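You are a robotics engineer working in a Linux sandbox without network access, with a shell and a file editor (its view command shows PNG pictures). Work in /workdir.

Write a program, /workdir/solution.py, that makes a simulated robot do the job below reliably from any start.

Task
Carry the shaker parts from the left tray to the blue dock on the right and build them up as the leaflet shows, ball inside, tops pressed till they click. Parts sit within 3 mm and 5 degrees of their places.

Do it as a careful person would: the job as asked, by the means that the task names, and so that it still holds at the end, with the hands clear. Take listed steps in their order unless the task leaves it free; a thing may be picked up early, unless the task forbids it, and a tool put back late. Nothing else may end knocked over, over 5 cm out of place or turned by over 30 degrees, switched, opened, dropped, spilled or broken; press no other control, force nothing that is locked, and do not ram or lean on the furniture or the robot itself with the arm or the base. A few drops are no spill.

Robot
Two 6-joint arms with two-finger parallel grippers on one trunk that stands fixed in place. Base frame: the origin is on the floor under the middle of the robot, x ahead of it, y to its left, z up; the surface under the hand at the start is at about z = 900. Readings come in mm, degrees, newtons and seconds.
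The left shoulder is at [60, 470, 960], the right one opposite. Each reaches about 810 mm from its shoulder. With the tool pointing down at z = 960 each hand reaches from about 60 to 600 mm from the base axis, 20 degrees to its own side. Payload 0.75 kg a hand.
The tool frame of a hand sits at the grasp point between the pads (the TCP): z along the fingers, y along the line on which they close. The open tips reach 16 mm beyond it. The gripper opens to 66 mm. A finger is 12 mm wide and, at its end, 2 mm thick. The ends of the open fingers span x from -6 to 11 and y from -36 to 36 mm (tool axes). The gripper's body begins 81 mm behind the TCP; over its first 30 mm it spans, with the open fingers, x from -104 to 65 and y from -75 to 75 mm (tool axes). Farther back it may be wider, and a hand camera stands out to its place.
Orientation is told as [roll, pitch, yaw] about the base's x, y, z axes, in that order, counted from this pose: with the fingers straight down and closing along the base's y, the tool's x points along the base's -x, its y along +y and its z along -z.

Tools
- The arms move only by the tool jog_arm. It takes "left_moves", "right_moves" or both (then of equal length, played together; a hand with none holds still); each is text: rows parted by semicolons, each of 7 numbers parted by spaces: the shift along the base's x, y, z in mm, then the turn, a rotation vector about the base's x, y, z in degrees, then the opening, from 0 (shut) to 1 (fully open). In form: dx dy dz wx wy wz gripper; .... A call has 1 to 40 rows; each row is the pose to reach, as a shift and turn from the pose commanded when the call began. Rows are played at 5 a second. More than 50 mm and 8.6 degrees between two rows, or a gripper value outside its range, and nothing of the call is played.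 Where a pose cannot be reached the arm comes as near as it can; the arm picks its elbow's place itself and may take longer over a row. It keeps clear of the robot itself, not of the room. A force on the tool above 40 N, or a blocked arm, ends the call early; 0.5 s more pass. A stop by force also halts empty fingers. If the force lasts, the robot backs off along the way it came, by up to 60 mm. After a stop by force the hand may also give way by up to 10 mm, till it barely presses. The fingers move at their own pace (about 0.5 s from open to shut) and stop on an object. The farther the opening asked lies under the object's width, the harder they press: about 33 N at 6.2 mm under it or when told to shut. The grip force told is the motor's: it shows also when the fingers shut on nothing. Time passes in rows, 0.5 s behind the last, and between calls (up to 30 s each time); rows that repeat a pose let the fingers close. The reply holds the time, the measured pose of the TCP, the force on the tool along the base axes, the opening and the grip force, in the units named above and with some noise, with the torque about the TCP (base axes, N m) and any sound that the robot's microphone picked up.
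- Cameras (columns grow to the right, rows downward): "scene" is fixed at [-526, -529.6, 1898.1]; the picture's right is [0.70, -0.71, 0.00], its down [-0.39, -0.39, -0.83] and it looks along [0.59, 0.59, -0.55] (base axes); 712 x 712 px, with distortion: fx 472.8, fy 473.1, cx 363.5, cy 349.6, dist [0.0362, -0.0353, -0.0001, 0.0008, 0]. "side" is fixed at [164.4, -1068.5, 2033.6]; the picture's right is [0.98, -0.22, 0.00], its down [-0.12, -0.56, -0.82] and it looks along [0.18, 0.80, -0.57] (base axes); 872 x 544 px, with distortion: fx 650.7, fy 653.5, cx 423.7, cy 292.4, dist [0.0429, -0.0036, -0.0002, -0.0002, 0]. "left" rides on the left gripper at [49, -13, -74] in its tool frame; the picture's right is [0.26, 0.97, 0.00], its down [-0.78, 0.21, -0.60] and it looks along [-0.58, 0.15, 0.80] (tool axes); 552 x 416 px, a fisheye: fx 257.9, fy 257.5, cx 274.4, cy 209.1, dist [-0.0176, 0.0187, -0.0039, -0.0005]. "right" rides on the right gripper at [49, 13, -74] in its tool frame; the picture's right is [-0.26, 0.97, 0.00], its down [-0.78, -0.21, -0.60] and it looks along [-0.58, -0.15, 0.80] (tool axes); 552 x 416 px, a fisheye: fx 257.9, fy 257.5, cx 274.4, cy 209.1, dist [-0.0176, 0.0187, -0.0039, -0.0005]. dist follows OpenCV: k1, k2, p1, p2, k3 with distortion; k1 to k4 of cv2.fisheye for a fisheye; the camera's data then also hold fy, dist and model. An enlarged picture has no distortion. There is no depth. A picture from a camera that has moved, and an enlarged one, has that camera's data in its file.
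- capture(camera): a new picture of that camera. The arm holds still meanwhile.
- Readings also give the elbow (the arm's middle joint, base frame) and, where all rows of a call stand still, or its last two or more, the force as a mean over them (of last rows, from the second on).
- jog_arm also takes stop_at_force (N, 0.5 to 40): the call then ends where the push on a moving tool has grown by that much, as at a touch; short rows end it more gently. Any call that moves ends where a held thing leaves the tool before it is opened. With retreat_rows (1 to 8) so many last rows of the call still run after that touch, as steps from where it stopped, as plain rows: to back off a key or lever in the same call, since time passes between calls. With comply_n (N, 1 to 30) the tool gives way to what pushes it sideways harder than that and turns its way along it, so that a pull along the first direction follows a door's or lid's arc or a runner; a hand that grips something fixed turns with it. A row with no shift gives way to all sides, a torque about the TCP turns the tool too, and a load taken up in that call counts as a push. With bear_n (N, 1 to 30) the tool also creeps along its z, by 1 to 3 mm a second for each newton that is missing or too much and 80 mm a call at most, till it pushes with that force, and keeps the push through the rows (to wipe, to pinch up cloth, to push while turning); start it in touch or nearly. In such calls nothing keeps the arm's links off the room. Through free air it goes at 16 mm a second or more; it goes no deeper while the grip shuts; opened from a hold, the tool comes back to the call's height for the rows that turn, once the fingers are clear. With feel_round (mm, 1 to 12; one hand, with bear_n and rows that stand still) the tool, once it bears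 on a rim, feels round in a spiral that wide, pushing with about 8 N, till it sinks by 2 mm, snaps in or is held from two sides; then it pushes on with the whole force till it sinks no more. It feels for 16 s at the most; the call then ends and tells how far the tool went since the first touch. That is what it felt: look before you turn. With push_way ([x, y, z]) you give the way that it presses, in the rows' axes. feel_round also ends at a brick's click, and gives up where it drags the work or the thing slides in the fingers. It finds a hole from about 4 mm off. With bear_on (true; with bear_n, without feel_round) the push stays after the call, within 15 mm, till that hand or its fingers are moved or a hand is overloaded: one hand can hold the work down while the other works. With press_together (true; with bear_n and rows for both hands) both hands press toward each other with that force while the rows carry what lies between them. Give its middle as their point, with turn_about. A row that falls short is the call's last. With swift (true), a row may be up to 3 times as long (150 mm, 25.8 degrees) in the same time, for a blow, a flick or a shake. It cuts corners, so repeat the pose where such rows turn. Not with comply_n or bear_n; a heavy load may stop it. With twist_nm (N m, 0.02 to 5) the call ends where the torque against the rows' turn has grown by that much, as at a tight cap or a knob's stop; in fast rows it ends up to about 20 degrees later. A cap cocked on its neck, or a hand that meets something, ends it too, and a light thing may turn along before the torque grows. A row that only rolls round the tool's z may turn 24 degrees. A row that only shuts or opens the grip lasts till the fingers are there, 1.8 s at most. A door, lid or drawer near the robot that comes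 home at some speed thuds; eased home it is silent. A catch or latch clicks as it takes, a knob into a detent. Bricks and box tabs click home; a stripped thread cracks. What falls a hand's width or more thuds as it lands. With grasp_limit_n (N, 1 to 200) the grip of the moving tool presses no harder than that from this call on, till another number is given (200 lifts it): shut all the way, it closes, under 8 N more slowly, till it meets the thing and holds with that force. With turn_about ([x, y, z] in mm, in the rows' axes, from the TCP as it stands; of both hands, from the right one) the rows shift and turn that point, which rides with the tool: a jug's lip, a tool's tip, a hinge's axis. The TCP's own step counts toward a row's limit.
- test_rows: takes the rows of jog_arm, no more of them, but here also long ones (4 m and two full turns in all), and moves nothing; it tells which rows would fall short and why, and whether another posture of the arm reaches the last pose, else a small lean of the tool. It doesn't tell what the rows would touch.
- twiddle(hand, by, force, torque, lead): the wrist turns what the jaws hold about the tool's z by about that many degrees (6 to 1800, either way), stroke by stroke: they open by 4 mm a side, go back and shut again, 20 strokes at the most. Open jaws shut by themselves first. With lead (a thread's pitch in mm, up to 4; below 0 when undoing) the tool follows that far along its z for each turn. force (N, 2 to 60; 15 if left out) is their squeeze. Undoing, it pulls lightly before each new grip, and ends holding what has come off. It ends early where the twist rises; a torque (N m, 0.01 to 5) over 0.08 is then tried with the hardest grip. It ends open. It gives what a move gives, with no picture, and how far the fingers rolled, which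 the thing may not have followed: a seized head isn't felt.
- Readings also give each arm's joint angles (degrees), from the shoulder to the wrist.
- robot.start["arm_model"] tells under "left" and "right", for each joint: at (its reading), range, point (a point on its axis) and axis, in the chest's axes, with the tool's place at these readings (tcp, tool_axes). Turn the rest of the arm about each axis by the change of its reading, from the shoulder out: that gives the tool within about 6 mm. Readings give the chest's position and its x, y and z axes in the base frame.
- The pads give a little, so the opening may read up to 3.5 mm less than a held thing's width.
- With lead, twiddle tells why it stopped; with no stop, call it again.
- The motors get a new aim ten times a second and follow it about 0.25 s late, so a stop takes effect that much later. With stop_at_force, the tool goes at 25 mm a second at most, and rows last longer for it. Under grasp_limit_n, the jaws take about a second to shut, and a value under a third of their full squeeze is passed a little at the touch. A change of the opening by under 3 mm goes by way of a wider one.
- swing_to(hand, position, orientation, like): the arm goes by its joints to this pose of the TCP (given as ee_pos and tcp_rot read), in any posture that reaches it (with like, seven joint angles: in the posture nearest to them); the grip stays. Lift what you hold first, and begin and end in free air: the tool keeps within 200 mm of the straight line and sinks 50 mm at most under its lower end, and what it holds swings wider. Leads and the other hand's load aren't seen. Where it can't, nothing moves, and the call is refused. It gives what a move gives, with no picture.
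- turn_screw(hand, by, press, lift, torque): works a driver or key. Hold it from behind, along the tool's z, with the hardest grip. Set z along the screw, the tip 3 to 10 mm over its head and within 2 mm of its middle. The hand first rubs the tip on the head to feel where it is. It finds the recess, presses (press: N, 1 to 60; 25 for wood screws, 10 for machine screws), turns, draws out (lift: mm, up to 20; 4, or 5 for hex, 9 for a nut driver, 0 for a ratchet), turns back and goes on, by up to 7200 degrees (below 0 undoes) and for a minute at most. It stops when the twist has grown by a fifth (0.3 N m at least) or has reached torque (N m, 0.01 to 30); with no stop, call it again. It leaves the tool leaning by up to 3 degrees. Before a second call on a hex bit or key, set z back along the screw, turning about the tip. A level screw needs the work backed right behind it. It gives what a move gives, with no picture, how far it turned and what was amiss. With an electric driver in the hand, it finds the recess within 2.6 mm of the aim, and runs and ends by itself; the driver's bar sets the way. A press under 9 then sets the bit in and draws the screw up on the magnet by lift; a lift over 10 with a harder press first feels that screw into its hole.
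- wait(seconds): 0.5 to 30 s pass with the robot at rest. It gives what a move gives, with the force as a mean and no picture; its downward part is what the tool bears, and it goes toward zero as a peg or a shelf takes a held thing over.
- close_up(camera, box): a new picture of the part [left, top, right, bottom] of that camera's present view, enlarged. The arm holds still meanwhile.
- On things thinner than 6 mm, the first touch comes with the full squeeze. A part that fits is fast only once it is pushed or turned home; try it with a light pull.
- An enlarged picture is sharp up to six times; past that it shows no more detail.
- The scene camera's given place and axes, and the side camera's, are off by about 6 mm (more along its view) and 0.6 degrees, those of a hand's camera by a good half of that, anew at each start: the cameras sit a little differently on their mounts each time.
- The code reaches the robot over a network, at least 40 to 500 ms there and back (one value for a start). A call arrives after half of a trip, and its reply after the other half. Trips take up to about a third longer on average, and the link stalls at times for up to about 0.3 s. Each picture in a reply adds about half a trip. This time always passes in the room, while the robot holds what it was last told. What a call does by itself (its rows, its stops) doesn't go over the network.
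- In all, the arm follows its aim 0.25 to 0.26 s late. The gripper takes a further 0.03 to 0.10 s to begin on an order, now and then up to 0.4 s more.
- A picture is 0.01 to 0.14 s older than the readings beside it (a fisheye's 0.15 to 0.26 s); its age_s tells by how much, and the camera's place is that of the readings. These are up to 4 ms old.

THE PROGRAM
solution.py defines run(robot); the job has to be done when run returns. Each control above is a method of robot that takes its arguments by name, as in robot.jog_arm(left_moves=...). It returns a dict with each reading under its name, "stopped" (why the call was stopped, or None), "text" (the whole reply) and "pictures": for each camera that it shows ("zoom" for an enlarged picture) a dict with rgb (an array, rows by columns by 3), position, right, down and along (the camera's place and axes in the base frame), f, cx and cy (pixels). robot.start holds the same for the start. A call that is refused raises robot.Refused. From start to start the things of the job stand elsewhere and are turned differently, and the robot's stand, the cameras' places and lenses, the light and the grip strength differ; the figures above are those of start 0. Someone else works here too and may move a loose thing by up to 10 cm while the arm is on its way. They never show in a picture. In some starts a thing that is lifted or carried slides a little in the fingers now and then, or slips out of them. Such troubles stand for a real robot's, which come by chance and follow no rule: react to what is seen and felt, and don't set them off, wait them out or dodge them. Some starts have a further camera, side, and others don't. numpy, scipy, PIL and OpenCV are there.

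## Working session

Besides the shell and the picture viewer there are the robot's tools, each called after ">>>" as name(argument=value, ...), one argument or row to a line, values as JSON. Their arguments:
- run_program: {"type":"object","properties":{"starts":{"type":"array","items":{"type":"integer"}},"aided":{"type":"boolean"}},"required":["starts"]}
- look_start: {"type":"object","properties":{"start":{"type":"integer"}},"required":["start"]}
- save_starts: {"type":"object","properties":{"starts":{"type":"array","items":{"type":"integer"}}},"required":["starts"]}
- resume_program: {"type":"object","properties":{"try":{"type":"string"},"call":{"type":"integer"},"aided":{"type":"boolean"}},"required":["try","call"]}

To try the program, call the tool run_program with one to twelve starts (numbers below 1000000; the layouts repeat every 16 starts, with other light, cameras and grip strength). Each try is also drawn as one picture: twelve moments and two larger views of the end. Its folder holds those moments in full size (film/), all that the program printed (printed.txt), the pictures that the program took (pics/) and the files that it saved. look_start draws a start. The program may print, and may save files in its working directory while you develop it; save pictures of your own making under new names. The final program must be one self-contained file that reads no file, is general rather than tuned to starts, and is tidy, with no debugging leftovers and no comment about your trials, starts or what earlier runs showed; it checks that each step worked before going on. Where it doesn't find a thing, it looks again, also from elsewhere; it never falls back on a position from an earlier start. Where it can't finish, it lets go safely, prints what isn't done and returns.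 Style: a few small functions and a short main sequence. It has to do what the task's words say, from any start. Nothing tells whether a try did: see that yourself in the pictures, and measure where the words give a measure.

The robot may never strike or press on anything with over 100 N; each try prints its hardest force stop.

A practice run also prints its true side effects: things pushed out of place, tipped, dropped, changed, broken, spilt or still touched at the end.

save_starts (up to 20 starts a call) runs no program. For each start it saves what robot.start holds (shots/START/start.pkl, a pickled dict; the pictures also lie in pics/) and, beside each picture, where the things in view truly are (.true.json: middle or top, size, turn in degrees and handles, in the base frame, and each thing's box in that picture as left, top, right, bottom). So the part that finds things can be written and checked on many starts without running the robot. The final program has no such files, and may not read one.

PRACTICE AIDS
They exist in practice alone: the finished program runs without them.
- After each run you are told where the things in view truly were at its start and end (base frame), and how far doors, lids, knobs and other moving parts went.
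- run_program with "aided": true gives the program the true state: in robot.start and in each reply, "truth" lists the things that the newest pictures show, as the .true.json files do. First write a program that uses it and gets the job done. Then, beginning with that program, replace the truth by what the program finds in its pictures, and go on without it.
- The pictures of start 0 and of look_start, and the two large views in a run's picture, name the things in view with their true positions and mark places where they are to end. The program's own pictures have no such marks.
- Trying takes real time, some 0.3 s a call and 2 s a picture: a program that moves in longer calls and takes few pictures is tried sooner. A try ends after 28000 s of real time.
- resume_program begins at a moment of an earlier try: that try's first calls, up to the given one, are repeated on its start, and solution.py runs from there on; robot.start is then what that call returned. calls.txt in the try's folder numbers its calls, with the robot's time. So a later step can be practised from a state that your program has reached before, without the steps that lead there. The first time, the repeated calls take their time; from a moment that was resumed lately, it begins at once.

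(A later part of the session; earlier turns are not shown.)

```bash
cd /workdir && ls && wc -l src/*.py && cat src/h_job.py
```

```text
dev
lay.py
mont.py
pics
runs
shots
solution.py
solution_043.py
src
src_018
src_027
src_031
src_033
src_043
src_old
start0
v
   94 src/a_geometry.py
  171 src/b_shapes.py
  231 src/c_vision.py
  260 src/d_arm.py
   54 src/e_calibration.py
  259 src/f_scene.py
  151 src/g_handling.py
  206 src/h_job.py
 1426 total
# ---------------------------------------------------------------- the job

TOPS = (STRAINER, CAP)


def drop_off(scene, part):
    """Where the part's foot is when the hand lets go of it. The fingers cannot open down in the tin."""
    base, height = STEPS[part]
    return place(scene.poses[base] @ frame(UP * (TIN.height - 12 if part is BALL else height)))


def shift(scene, part):
    """Put the part down between the arms, as upright as one grasp can get it."""
    middle, spot, pose = scene.lane(0, 10), scene.spot(part), scene.poses[part]
    for target in np.linspace(middle, spot, int(norm(spot - middle) / 250) + 1, endpoint=False):
        scan(scene, target)
    scene.put(part, pose)
    targets = free_spot(scene, part, scene.arms)
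    options = [(*plan(scene, arm, part, targets), arm) for arm in scene.arms]
    cost, grasp, arm = min(options, key=lambda option: option[0])
    if cost > HOPELESS:
        raise Trouble(f"neither hand can get at the {part.name}")
    pick(scene, arm, part, grasp)
    set_down(scene, arm, targets)
    if part is scene.fallen:
        find(scene, part)
    else:
        scene.poses[part] = measure(scene, arm, part, (frame(scene.spot(part)), STANDING))


def fetch(scene, part):
    """Get the part upright into the right hand, by way of the counter where that takes it."""
    for bearable in [EASY] + 4 * [AWKWARD]:
        cost, grasp = plan(scene, scene.right, part, frame(drop_off(scene, part)) @ SPINS)
        if cost < bearable and lean(scene.poses[part]) < 30:
            return pick(scene, scene.right, part, grasp)
        shift(scene, part)
    raise Trouble(f"the right hand cannot get at the {part.name}")


def aim_anew(scene, part, target):
    """The part's target pose, shifted to where its base shows now."""
    base, before = STEPS[part][0], drop_off(scene, part)
    shape = MOUTH if base is TIN else base
    scene.poses[base] = measure(scene, scene.right, shape, (scene.poses[base], SEATED))
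    return frame(drop_off(scene, part) - before) @ target


def bring_over(scene, part):
    """Carry the part to just above its base. Gives the pose to lower it to."""
    arm, base = scene.right, STEPS[part][0]
    target = placing(scene, arm, frame(drop_off(scene, part)) @ SPINS)
    goal, clear = target @ inv(arm.hold), (scene.poses[base] - target)[2, 3] + base.height + 12
    aside = frame(25 * (part is STRAINER) * np.cross(goal[:3, 1], UP))    # or it would hide the tin
    travel(scene, arm, raised(aside @ goal, clear + 14))
    scene.tried.append(goal)
    target = aim_anew(scene, part, target)
    arm.move(raised(target @ inv(arm.hold), clear + 6), 15)
    check_hold(scene, arm)
    arm.settle(raised(target @ inv(arm.hold), clear), 1.5)
    return target


def put_in_ball(scene):
    """Centre the ball in the tin's mouth, against which its outline shows best, and let it go."""
    arm, target = scene.right, bring_over(scene, BALL)
    arm.land(target @ inv(arm.hold), beyond=0)
    check_hold(scene, arm)
    arm.centre(aim_anew(scene, BALL, target) @ inv(arm.hold))
    arm.grip(girth(BALL) + 3)
    arm.rest()
    arm.grip(girth(BALL) - 11, 2)
    arm.move(raised(arm.pose, 50), 8)
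    if holding(arm):
        raise Trouble("the ball stayed in the hand")
    scene.poses[BALL], arm.load = scene.goal(BALL), None


def put_on(scene, part):
    """Put the part onto its base. A top slides the last bit by itself, so as not to tilt the tin."""
    arm = scene.right
    for _ in range(4):
        target = bring_over(scene, part)
        arm.land(target @ inv(arm.hold), beyond=-3.5 if part in TOPS else 6)
        check_hold(scene, arm)
        goal = target @ inv(arm.hold)
        if gap(arm.pose, goal)[2] < 5:
            arm.relax(goal)
            return release(scene, arm)
        arm.relax(arm.pose)
    raise Trouble(f"the {part.name} does not go onto the {STEPS[part][0].name}")


def tamp(scene, part):
    """Press a top that lies loose on its base home with the fingertips."""
    arm, top = scene.right, place(scene.poses[part]) + UP * part.height
    goal = frame(top) @ attitude(bearing(top - arm.shoulder), 0) @ frame(-TIP)
    travel(scene, arm, raised(goal, 30))
    arm.grip(12)
    arm.settle(raised(goal, 8), 1.5)
    arm.land(goal)
    arm.press(goal)
    arm.relax(goal)
    arm.move(raised(goal, 30), 8)


def sits_right(scene, part):
    pose = scene.poses[part]
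    return lean(pose) < 4 and norm(place(pose - scene.goal(part))) < (9 if part is BALL else 3)


def seen_at_goal(scene, part):
    """Whether the part shows at or about its place, from one side or another."""
    arm, goal, seen = scene.right, scene.goal(part), False
    guesses = [(goal, STANDING)] if part is BALL else [(goal, SEATED), (raised(goal, 6), ASKEW)]
    for swing in (0, -50, 50):
        approach(scene, arm, part.centre(goal), swing, *((0, 260) if part is BALL else (35, 200)))
        sighting = sight(scene, arm, part, *guesses)
        if sighting.match > part.least_match:
            scene.poses[part], seen = sighting.pose, True
        if sighting.match < 0.3 or seen and sits_right(scene, part):
            break
    return seen


def verify(scene, part):
    if not (seen_at_goal(scene, part) and sits_right(scene, part)):
        scene.built = [other for other in scene.built if other is not part]
        scene.upset(part)
        raise Trouble(f"the {part.name} does not sit right")


def install(scene, part):
    """One step of the leaflet. After a mishap, the part may have got to its place by itself."""
    near = part in scene.poses and norm(place(scene.poses[part] - scene.goal(part))[:2]) < 80
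    if not (near and seen_at_goal(scene, part)):
        find(scene, part)
    if not sits_right(scene, part):
        fetch(scene, part)
        scene.right.clicked = False
        if part is BALL:
            put_in_ball(scene)
        else:
            put_on(scene, part)
        verify(scene, part)
    if part in TOPS and not scene.right.clicked:
        tamp(scene, part)
        if not scene.right.clicked:
            raise Trouble(f"the {part.name} did not click")
        verify(scene, part)
    scene.built.append(part)
    scene.right.clicked, scene.tried = False, []


def let_go(scene, arm):
    """Put what the hand still holds on the counter, and take the hand away."""
    part = arm.load
    if holding(arm):
        set_down(scene, arm, free_spot(scene, part, [arm]))
    elif part:
        scene.poses[part], arm.load = frame(scene.on_ground(place(arm.pose)[None])[0]), None
    if part:
        scene.upset(part)
    park(scene, arm)


def take_stock(scene):
    """After a mishap: empty the hands, and see whether tray and dock lie where they did."""
    for arm in scene.arms:
        let_go(scene, arm)
    for arm, plate in [(scene.left, TRAY), (scene.right, DOCK)]:
        known = scene.plates[plate]
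        view = look(scene, arm, place(known), plate.radius + 100, 0, 20, 1.3 * plate.radius + 200)
        if (sighting := sight_slab(view, plate, known, 0.1)) and norm(gap(sighting.pose, known)) > 3:
            scene.put_plate(plate, sighting.pose)


def persist(scene, part, mishaps):
    for attempt in range(18):
        try:
            if attempt:
                take_stock(scene)
            return install(scene, part)
        except Lost:
            raise
        except mishaps as trouble:
            print(f"Mishap: {trouble}.")
    raise Lost(f"too many mishaps with the {part.name}")


def run(robot):
    scene, mishaps = Scene(Arm(robot, "left"), Arm(robot, "right")), (Trouble, robot.Refused)
    try:
        calibrate(scene)
        for part in STEPS:
            persist(scene, part, mishaps)
        verify(scene, CAP)    # it stays in place only as long as the whole shaker does
    except mishaps as trouble:
        print(f"Giving up: {trouble}.")
    for arm in scene.arms:
        try:
            let_go(scene, arm)
        except mishaps as trouble:
            print(f"The {arm.side} hand could not be put away: {trouble}.")
    undone = [part.name for part in STEPS if part not in scene.built]
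    print(f"Not done: {', '.join(undone)}." if undone else "The shaker is built.")
```

```bash
cd /workdir && cat src/d_arm.py && cat src/g_handling.py
```

```text
# ---------------------------------------------------------------- arms

JOINTS = [0, 1, 3, 4, 5, 6]
DROOP = np.array([0, 0.9, 0.5, 0, 0.05, 0])                # mean lag of the joints behind their aim
STICKING = np.array([0.1, 0.7, 0.33, 0.12, 0.15, 0.1])     # what friction adds to it, either way
FIRM = 33.0    # the hardest push, in newtons
# Joint angles short of the limits, of a stretched elbow or wrist and of a shoulder leaning back.
WORKING = np.array([[-120, -42, 27, -100, 20, -165], [120, 65, 170, 100, 122, 165]])
# Sections of a finger: its extent in the tool's x, in y beyond half the opening, and its z.
FINGER = [((-1.5, 8.5), (0, 2.5), [16]), ((-19, 19), (5, 23), [-34]),
          ((-29, 28), (7, 27), [-48]), ((-29, 28), (7, 27), [-66])]
HAND = np.concatenate([grid((-22, 28), np.linspace(-75, 75, 7), [-80]),    # rail
                       grid((45, 66), (-23, 0, 23), (-72, -95)),           # camera
                       grid((-104, -70), (-25, 25), (-88, -135)),          # bracket
                       grid((-35, 35), (-35, 35), (-140, -185, -230))])    # wrist


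def finger_pieces(opening):
    """Corners of the convex pieces that make up the fingers."""
    sections = [grid(*section) + [0, opening / 2, 0] for section in FINGER]
    return np.array([np.concatenate(pair) * [1, side, 1]
                     for pair in zip(sections, sections[1:]) for side in (-1, 1)])


def hand_points(opening):
    pieces = finger_pieces(opening)
    blades = np.linspace(pieces[:2, :4], pieces[:2, 4:], 5)
    return np.concatenate([blades.reshape(-1, 3), *pieces[4:], HAND])


class Chain:
    """The arm's nominal kinematics."""

    def __init__(self, model, chest):
        self.zero, self.axes = np.array(model["at"])[JOINTS], unit(np.array(model["axis"])[JOINTS])
        self.points = np.array(model["point"])[JOINTS] + chest
        turn = Rotation.from_matrix(np.array(model["tool_axes"]).T).as_rotvec(degrees=True)
        self.tool = frame(np.add(model["tcp"], chest), turn)
        self.twists = np.zeros((6, 4, 4))
        self.twists[:, :3, :3] = np.cross(np.eye(3), self.axes[:, None])
        self.twists[:, :3, 3] = np.cross(self.points, self.axes)

    def links(self, joints):
        angles = np.radians(joints - self.zero)[..., None, None]
        turns = (np.eye(4) + np.sin(angles) * self.twists
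                 + (1 - np.cos(angles)) * (self.twists @ self.twists))
        for k in range(1, 6):
            turns[..., k, :, :] = turns[..., k - 1, :, :] @ turns[..., k, :, :]
        return turns

    def forward(self, joints):
        return self.links(joints)[..., 5, :, :] @ self.tool

    def jacobian(self, joints):
        links = self.links(joints)
        axes = (links[..., :3, :3] @ self.axes[..., None])[..., 0]
        points = apply(links, self.points[:, None])[..., 0, :]
        levers = place(links[..., 5:, :, :] @ self.tool) - points
        return np.swapaxes(np.concatenate([np.radians(np.cross(axes, levers)), axes], -1), -1, -2)

    def inverse(self, pose, joints, low=-180, high=180):
        """The joint angles, sought from the given ones, that come nearest to the pose (or poses)."""
        for _ in range(14):
            slopes, miss = self.jacobian(joints), gap(pose, self.forward(joints))[..., None]
            free = np.where((slopes * miss).sum(-2) > 0, joints < high, joints > low)
            slopes = slopes * free[..., None, :]
            across = np.swapaxes(slopes, -1, -2)
            step = np.linalg.solve(across @ slopes + 1e-3 * np.eye(6), across @ miss)[..., 0]
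            step /= np.maximum(abs(step).max(-1, keepdims=True) / 25, 1)
            joints = np.clip(joints + step, low, high)
            if abs(step).max() < 1e-3:
                break
        return joints

    def facing(self, pose):
        """A posture with the elbow up that is turned toward the pose."""
        way = bearing(place(pose) - self.points[0])
        swing = (way - bearing(self.points[4] - self.points[0])) * self.axes[0, 2]
        roll = (bearing(pose[..., :3, 1]) - way + 90) % 360 - 180
        roll = roll * -np.sign(self.axes[5] @ self.tool[:3, 2])
        return np.stack(np.broadcast_arrays(self.zero[0] + swing, 5, 85, 0, 70, roll), -1)


class Arm:
    """One arm with its camera. Its poses are true ones: the readings, set right by calibration."""

    def __init__(self, robot, side):
        self.robot, self.side, self.sign = robot, side, 1 if side == "left" else -1
        self.chain = Chain(robot.start["arm_model"][side], np.array(robot.start["chest position"]))
        self.shoulder, self.clicked = self.chain.points[1], False
        self.read(robot.wait(seconds=0.5))
        self.lens = robot.capture(camera=side)["pictures"][side]
        self.told_mount = inv(self.chain.forward(self.joints)) @ camera_pose(self.lens)
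        self.set_errors(np.zeros(18))
        self.aim, self.droop = self.joints - DROOP / 2, DROOP
        self.opening = FULL_OPEN
        self.load = self.hold = None    # the part in the hand, and its pose in the tool's frame

    def set_errors(self, errors):
        """Six joint offsets, then a shift and turn each for the camera's mount and the shoulder."""
        self.errors, self.offsets = errors, errors[:6]
        self.mount = moved(self.told_mount, errors[6:12])
        self.base = moved(frame(self.shoulder), errors[12:]) @ frame(-self.shoulder)

    def read(self, reply):
        turn = Rotation.from_euler("xyz", reply[f"{self.side}_tcp_rot"], degrees=True)
        told = frame(reply[f"{self.side}_ee_pos"], turn.as_rotvec(degrees=True)) @ attitude(0, 0)
        self.joints = self.chain.inverse(told, np.array(reply[f"{self.side}_joint angles"])[JOINTS])
        self.width, self.push = reply[f"{self.side}_width"], reply[f"{self.side}_ft_force"][2]
        return self.listen(reply)

    def listen(self, reply):
        self.clicked |= any(sound in str(reply.get("heard")) for sound in ("snap", "click"))
        return reply

    def pose_at(self, joints):
        return self.base @ self.chain.forward(joints + self.offsets)

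    @property
    def pose(self):
        return self.pose_at(self.joints)

    def joints_for(self, pose, near=None):
        pose, limits = inv(self.base) @ pose, WORKING + [[-2], [2]] + self.offsets
        start = self.chain.facing(pose) if near is None else near + self.offsets
        return self.chain.inverse(pose, start, *limits) - self.offsets

    def ease(self, pose):
        """Degrees that the joints have to spare at the pose; below zero it is out of reach."""
        joints = self.joints_for(pose)
        spare = np.minimum(joints - WORKING[0], WORKING[1] - joints).min(-1)
        return np.where(norm(gap(pose, self.pose_at(joints)), axis=-1) < 0.5, spare, -90)

    def play(self, aims, openings=None):
        """Command these joint angles, a row each."""
        steps = gap(self.chain.forward(np.array(aims)), self.chain.forward(self.aim))
        openings = np.broadcast_to(self.opening if openings is None else openings, len(steps))
        rows = np.c_[steps, np.clip(openings / FULL_OPEN, 0, 1)]
        text = "; ".join(" ".join(f"{value:.3f}" for value in row) for row in rows)
        stopped = self.read(self.robot.jog_arm(**{f"{self.side}_moves": text}))["stopped"]
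        self.aim, self.opening = aims[-1], openings[-1]
        if stopped or abs(self.aim - self.joints).max() > 20:
            self.aim = self.joints - DROOP
            raise Trouble(f"the {self.side} arm was stopped: {stopped or 'it fell short'}")

    def path(self, goal, pace):
        """Joint angles along the straight way, pace mm apart, or by the joints where that fails."""
        way = gap(goal, self.pose)
        count = int(max(norm(way[:3]) / pace, norm(way[3:]) / 6)) + 2
        poses = between(self.pose, goal, count)
        path = np.array([self.joints, *self.joints_for(poses[1:])])
        if abs(gap(poses, self.pose_at(path))).max() > 15 or abs(np.diff(path, axis=0)).max() > 30:
            return np.linspace(path[0], path[-1], int(abs(path[-1] - path[0]).sum() / 6) + count)
        return path

    def follow(self, path):
        """Go through these joint angles, aiming ahead of the joints' droop and friction."""
        steps = np.diff(path, axis=0)
        lag = np.clip(self.joints - self.aim, self.droop - STICKING, self.droop + STICKING)
        aims = [self.aim]
        for joints, step in zip(path, [steps[0], *steps]):
            lag = np.where(abs(step) > 0.03, self.droop - np.sign(step) * STICKING, lag)
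            stride = gap(self.pose_at(joints - lag), self.pose_at(aims[-1]))
            rows = int(max(norm(stride[:3]) / 42, norm(stride[3:]) / 7.5)) + 1
            aims.extend(np.linspace(aims[-1], joints - lag, rows + 1)[1:])
        aims.append(aims[-1])
        for first in range(1, len(aims), 40):
            self.play(aims[first:first + 40])
        lag = self.joints - self.aim
        if norm(gap(*self.pose_at(path[[0, -1]]))) < 40:
            self.droop = np.clip(self.droop, lag - STICKING, lag + STICKING)
        else:
            self.droop = (self.droop + DROOP) / 2

    def move(self, goal, pace=25.0):
        self.follow(self.path(goal, pace))

    def settle(self, goal, within=1.0):
        """Go to the pose and correct until the readings agree, or nearly so if the joints stick."""
        for leniency in np.linspace(1, 3, 14):
            if norm(gap(goal, self.pose) * [1, 1, 0.5, 0.7, 0.7, 0.3]) < leniency * within:
                return
            self.move(goal, 12)

    def nudge(self, goal, down):
        """A small step down or up, steered back over the goal by the joints that stick least."""
        slopes, steering = self.chain.jacobian(self.joints + self.offsets), [0, 4]
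        step = np.linalg.solve(slopes, [0, 0, -down, 0, 0, 0])
        aside = np.clip(gap(goal, self.pose)[:2], -2, 2)
        step[steering] += np.linalg.solve(slopes[:2, steering], aside / 2)
        self.play([self.aim + step])

    def centre(self, goal):
        """Steer out the last tenths of a millimetre."""
        for _ in range(10):
            if norm(gap(goal, self.pose)[:2]) < 0.3:
                return
            self.nudge(goal, 0)

    def land(self, goal, beyond=6):
        """Sink until the load rests on something, or the hand is so far beyond the goal."""
        heights = [gap(self.pose, goal)[2]]
        while heights[-1] > -beyond:
            self.nudge(goal, 1.5)
            heights.append(gap(self.pose, goal)[2])
            stalled = sum(height < heights[-1] + 1.2 for height in heights[:-1])
            signs_of_touch = sum([heights[-1] < 3, self.push > 9])
            if stalled >= (10, 3, 1)[signs_of_touch] or self.push > FIRM:
                return

    def press(self, goal):
        """Press ever harder until something clicks."""
        for _ in range(30):
            if self.clicked or self.push > FIRM:
                return
            self.nudge(goal, 2)

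    def relax(self, goal):
        """Take the push off without lifting."""
        level = self.pose[2, 3]
        for _ in range(30):
            if self.push < 4.5 or self.pose[2, 3] > level + 1.5:
                return
            self.nudge(goal, -1.5)

    def grip(self, opening, rows=1):
        """Move the fingers to this opening over so many rows."""
        openings = np.linspace(self.opening, opening, rows + 1)[1:]
        self.play([self.aim] * (rows + 1), [*openings, opening])

    def rest(self):
        for _ in range(6):
            before = self.pose
            self.read(self.robot.wait(seconds=0.5))
            if norm(gap(self.pose, before)) < 1:
                return

    def snap(self, target, radius, with_fingers=False):
        """An enlarged picture of what lies within radius of the target."""
        camera = self.pose @ self.mount
        ring = circle(radius, norm(target - place(camera)), 24)[0]
        at = pixels(self.lens, apply(inv(camera) @ aimed(place(camera), target), ring))
        size = self.lens["rgb"].shape[1::-1]
        box = np.clip([at.min(0) - 1, at.max(0) + 2], 0, size).astype(int)
        if np.ptp(box, axis=0).min() < 16 or np.ptp(at, axis=0).max() > 0.7 * size[1]:
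            picture = self.listen(self.robot.capture(camera=self.side))["pictures"][self.side]
        else:
            reply = self.robot.close_up(camera=self.side, box=box.ravel().tolist())
            picture = self.listen(reply)["pictures"]["zoom"]
        self.joints = self.chain.inverse(camera_pose(picture) @ inv(self.told_mount), self.joints)
        masked = [] if with_fingers else apply(self.pose, finger_pieces(self.width))
        return View(picture, self.pose @ self.mount, target, radius, masked)

    def viewpoint(self, target, swing, slant, distance, ahead=14):
        """The tool pose whose camera sees the target from that side, slant and distance."""
        turn = attitude(bearing(target - self.shoulder) + swing, np.subtract(slant, ahead))
        sight = unit(np.array([-np.tan(np.radians(ahead)), -self.mount[1, 3] / 150, 1]))
        return frame(target) @ turn @ frame(-place(self.mount) - np.multiply.outer(distance, sight))


# ---------------------------------------------------------------- handling

PAD = np.array([3.5, 0, 12])    # where the fingers touch what they hold, in the tool's frame
TIP = np.array([3.5, 0, 16])
GRIP = {TIN: 88, BALL: 16.5, STRAINER: 44.5, CAP: 14, JIGGER: 60}    # height of the pads on a part
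LIFT = 36.0
EASY, AWKWARD, HOPELESS = 6, 40, 1e6    # degrees of awkwardness


def girth(part):
    """Width of what the fingers have to pass and hold."""
    return 2 * part.radius_at(np.linspace(GRIP[part], part.height)).max()


def gape(part):
    return min(girth(part) + 14, FULL_OPEN)


def hover(part, pose, tool):
    """How far the tool has to rise for its fingertips to be clear of the part."""
    return apply(pose, part.points)[:, 2].max() - apply(tool, TIP)[0, 2] + 18


def awkwardness(scene, arm, part, poses, holds):
    """What speaks against holding the part in each pose (rows) with each hold (columns)."""
    tools, centre = poses[:, None] @ inv(holds), part.centre(poses[0])
    costs = np.full(tools.shape[:2], np.inf)
    usable = (lean(tools) > 110) & (abs(tools[..., 2, 1]) <= abs(tools[..., 2, 1]).min() + 0.09)
    if not usable.any():
        return costs
    tools = tools[usable]
    ends = np.array([tools, raised(tools, 40)])
    ease = np.minimum(*map(arm.ease, ends))
    room = np.minimum(scene.room(apply(ends, hand_points(gape(part))), centre),
                      scene.room(apply(ends, HAND), centre) - 10).min(0)
    swing = (bearing(tools[:, :3, 1]) - bearing(centre - arm.shoulder) + 90) % 360 - 180
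    repeats = sum(np.exp(-(norm(gap(tools, tried), axis=1) / 30) ** 2) for tried in scene.tried)
    costs[usable] = (((180 - lean(tools)) / 20) ** 2 + (swing / 90) ** 2 + repeats / 4
                     + np.exp((8 - ease) / 4) + np.exp((14 - room) / 3))
    return costs


def drawback(scene, part, poses):
    """What speaks against leaving the part so: it will rock, or has to be turned once more."""
    away = (bearing(poses[:, :3, 2]) - bearing(place(poses) - scene.right.shoulder)) % 360 - 180
    rocking = 4 + (4 * lean(poses) / max(part.tipping, 1)) ** 2
    return np.select([lean(poses) < 1, lean(poses) < 45], [0, rocking], AWKWARD + (away / 30) ** 2)


def plan(scene, arm, part, targets):
    """The least awkwardness of taking the part to one of the target poses, and the grasp for it."""
    holds = inv(raised(attitude(0, np.arange(-180, 180, 5)) @ frame(-PAD), GRIP[part]))
    poses = scene.poses[part] @ SPINS
    first = awkwardness(scene, arm, part, poses, holds)
    handy = first.min(0) <= first.min() + AWKWARD
    later = awkwardness(scene, arm, part, targets, holds[handy])
    costs = first[:, handy] + (later + drawback(scene, part, targets)[:, None]).min(0)
    pose, hold = np.unravel_index(costs.argmin(), costs.shape)
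    return costs.min(), poses[pose] @ inv(holds[handy][hold])


def placing(scene, arm, targets):
    """The handiest of these poses for the load."""
    costs = awkwardness(scene, arm, arm.load, targets, arm.hold[None])[:, 0]
    return targets[np.argmin(costs + drawback(scene, arm.load, targets))]


def holding(arm):
    return arm.load is not None and arm.width > arm.opening + 2


def check_hold(scene, arm):
    """See how the load sits in the fingers now."""
    part, pose = arm.load, arm.pose @ arm.hold
    if not holding(arm):
        raise Trouble(f"the {part.name} is not in the {arm.side} hand")
    guesses = [(pose, HELD), (pose, ASKEW)]
    if part is BALL:    # close in from outside, or the outline is caught by reflections
        nearer = frame(4 * unit(place(arm.pose @ arm.mount) - BALL.centre(pose))) @ pose
        guesses = [(guess, HELD[:3] + STANDING[3:]) for guess in (nearer, pose)]
    pose = measure(scene, arm, part, *guesses)
    arm.hold = inv(arm.pose) @ pose


def remeasure(scene, arm, part):
    pose = scene.poses[part]
    doubts = [STANDING, HELD] if lean(pose) > 3 else [STANDING]
    scene.poses[part] = measure(scene, arm, part, *((pose, doubt) for doubt in doubts))
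    return scene.poses[part]


def pick(scene, arm, part, grasp):
    """Come down on the part, looking again on the way, then take and lift it."""
    scene.poses[part] = scene.poses[part] @ spun(bearing((inv(scene.poses[part]) @ grasp)[:3, 1]) - 90)
    hold, above = inv(grasp) @ scene.poses[part], hover(part, scene.poses[part], grasp)
    scene.tried.append(grasp)
    make_way(scene, arm)
    travel(scene, arm, raised(grasp, above + 20))
    for height, opening, within in [(above, FULL_OPEN, 2)] + 3 * [(0, gape(part), 1)]:
        grasp = remeasure(scene, arm, part) @ inv(hold)
        if norm(place(grasp - arm.pose)) < 3.5:
            break
        arm.grip(opening)
        arm.move(raised(grasp, height + 3), 8)
        arm.settle(raised(grasp, height), within)
    else:
        raise Trouble(f"the fingers did not get round the {part.name}")
    arm.load, arm.hold = part, inv(arm.pose) @ scene.poses.pop(part)
    arm.grip(girth(part) - 11, 5)
    arm.move(raised(arm.pose, LIFT), 10)
    check_hold(scene, arm)


def release(scene, arm):
    part = arm.load
    arm.relax(arm.pose)
    scene.poses[part], arm.load = arm.pose @ arm.hold, None
    arm.grip(gape(part) if lean(scene.poses[part]) < 5 else FULL_OPEN, 6)
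    arm.move(raised(arm.pose, hover(part, scene.poses[part], arm.pose) + 10), 8)
    arm.grip(FULL_OPEN)


def set_down(scene, arm, targets):
    part, target = arm.load, placing(scene, arm, targets)
    travel(scene, arm, raised(target @ inv(arm.hold), LIFT))
    with suppress(Trouble):
        check_hold(scene, arm)
    goal = target @ inv(arm.hold)
    arm.settle(raised(goal, 8), 3)
    arm.land(goal)
    if gap(arm.pose, goal)[2] > 12:
        raise Trouble(f"the {part.name} did not come down on the counter")
    if lean(target) > 1:
        scene.upset(part)
    release(scene, arm)


def free_spot(scene, part, arms):
    """The poses in which the part can be left at the best free place that these arms reach."""
    holds = inv(raised(attitude(0, np.array([0, 15, 30])) @ frame(-PAD), GRIP[part]))
    spots = np.array([scene.lane(ahead, y) for ahead, y in grid([-45, 0, 45], range(-170, 71, 40))])
    margins = np.minimum(scene.beyond(TRAY, spots), scene.beyond(DOCK, spots))
    spots = frame(spots[margins > part.size + 10])
    wanted = 70 if part is scene.fallen else 40
    own = part.centre(scene.poses[part]) if part in scene.poses else None
    costs = [np.exp((wanted - scene.room(apply(raised(spot, wanted), part.points), own)) / 5)
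             + sum(awkwardness(scene, arm, part, spot @ SPINS, holds).min() for arm in arms)
             for spot in spots]
    return spots[np.argmin(costs)] @ part.leavings()
```

```bash
cd /workdir && ls runs | tail -15 && ls runs/050_* | head -30 && diff src/h_job.py src_043/h_job.py; cat dev/build.sh; cat dev/expstep.py; cat dev/ball9.py; cat dev/ball5.py
```

```text
048_start8088
048_start9608
048_start9609
048_start9611
049_start9607
050_start7201
050_start7210
050_start8088
050_start9608
050_start9609
050_start9611
051_start7201
051_start8088
051_start9608
051_start9611
runs/050_start7201:
calls.txt
film
film.png
log.pkl
log.pkl.seen
out.txt
pics
printed.txt
solution.py

runs/050_start7210:
calls.txt
film
film.png
log.pkl
log.pkl.seen
out.txt
pics
printed.txt
solution.py

runs/050_start8088:
calls.txt
film
film.png
log.pkl
log.pkl.seen
out.txt
pics
9c9
<     return place(scene.poses[base] @ frame(UP * (TIN.height - 12 if part is BALL else height)))
---
>     return place(scene.poses[base] @ frame(UP * (TIN.height - 19 if part is BALL else height)))
67c67,68
<     arm.land(target @ inv(arm.hold), beyond=0)
---
>     target = raised(target, GRIP[BALL] - apply(inv(arm.hold), PAD)[0, 2])
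>     arm.land(target @ inv(arm.hold), beyond=-9)
69,71c70,73
<     arm.centre(aim_anew(scene, BALL, target) @ inv(arm.hold))
<     arm.grip(girth(BALL) + 3)
<     arm.rest()
---
>     goal = aim_anew(scene, BALL, target) @ inv(arm.hold)
>     arm.land(goal, beyond=0)
>     arm.centre(goal)
>     arm.grip(girth(BALL) + 4)
cd /workdir
case $1 in
 fast) (cat src/*.py dev/hooks.py; python dev/known.py; [ -n "$2" ] && cat $2) > solution.py;;
 full) cat src/*.py dev/hooks.py $2 > solution.py;;
 final) cat src/*.py > solution.py;;
esac
python -c "import solution"


# ======== development: the truth after each step near the shaker
_play2=Arm.play
def _pl2(self,*a,**k):
    _play2(self,*a,**k); st=_stack()
    if self.side=='right' and self.load not in(TIN,JIGGER) and ('put_on' in st or 'tamp' in st) and 'travel' not in st and 'settle' not in st and self.pose[2,3]>1040:
        t={o['name']:o for o in self.robot.close_up(camera='right',box=[176,28,376,308])['truth']}
        if 'chilling ball' in t and t['chilling ball']['centre'][1]<-200:
            OUT.setdefault('steps',[]).append((CALLS[0],st[:5],self.load and self.load.name,apply(self.pose,TIP)[0],self.push,{n:(*t[n]['centre'],t[n]['tilt'],t[n]['yaw']) for n in TN.values() if n in t}))
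Arm.play=_pl2
del STEPS[JIGGER]
import pickle,sys,os,re,numpy as np
np.set_printoptions(precision=1,suppress=True,linewidth=200)
R=[]
for run in sorted(os.listdir('runs')):
    if not re.match(sys.argv[1],run) or not os.path.exists(f'runs/{run}/log.pkl'): continue
    d=pickle.load(open(f'runs/{run}/log.pkl','rb'))
    for g in [p for p in d['plays'] if p['stack'][:2]==['grip','put_in_ball']][::2]:
        L=[l for l in d['log'] if l['call']<g['call']]; m=[l for l in L if l.get('items',[[0]])[0][0]=="tin's mouth"][-1]; l=[l for l in L if l.get('items',[[0]])[0][0]=="ball"][-1]
        n=[l for l in d['log'] if l['call']>g['call']][0]
        t={o['name']:o for o in l['truth']}; u={o['name']:o for o in n['truth']}
        pre=[p for p in d['plays'] if p['call']<g['call']][-1]
        b=(pre['pose']@np.linalg.inv(l['pose'])@[*t['chilling ball']['centre'],1])[:3]
        hold=(np.linalg.inv(l['pose'])@l['items'][0][1]@[0,0,16,1])[:3]
        rim=(np.linalg.inv(pre['pose'])@m['items'][0][1]@[0,0,105.6,1])[:3]
        R.append((g['width'],run[9:],'ball z %.1f'%b[2],'ball in tool',hold,'rim in tool',rim,'tilt %.0f'%np.degrees(np.arccos(-pre['pose'][2,2]))))
for r in sorted(R,key=lambda r:r[0]): print(*r)
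"""changes of the ball's true place, with the picture that shows them"""
import pickle,sys,os,re,numpy as np
for run in sorted(os.listdir('runs')):
    if not re.match(sys.argv[1],run) or not os.path.exists(f'runs/{run}/log.pkl'): continue
    d=pickle.load(open(f'runs/{run}/log.pkl','rb')); row=[]; dock=None; last=None
    for l in d['log']:
        for t in l['truth'] or []:
            if t['name']=='shaker dock': dock=np.array(t['centre'][:2])+(0,32)
        b=[t for t in l['truth'] or [] if t['name']=='chilling ball']
        if b and dock is not None and abs(b[0]['centre'][:2]-dock).max()<10 and b[0]['centre'][2]<940:
            now='%d,%d t%d'%(*(b[0]['centre'][:2]-dock),b[0]['tilt'])
            if now!=last: row.append(f"[{l['call']} {l['items'][0][0][:3] if l.get('items') else ''}] {now}"); last=now
    print(run[9:],*row)
```

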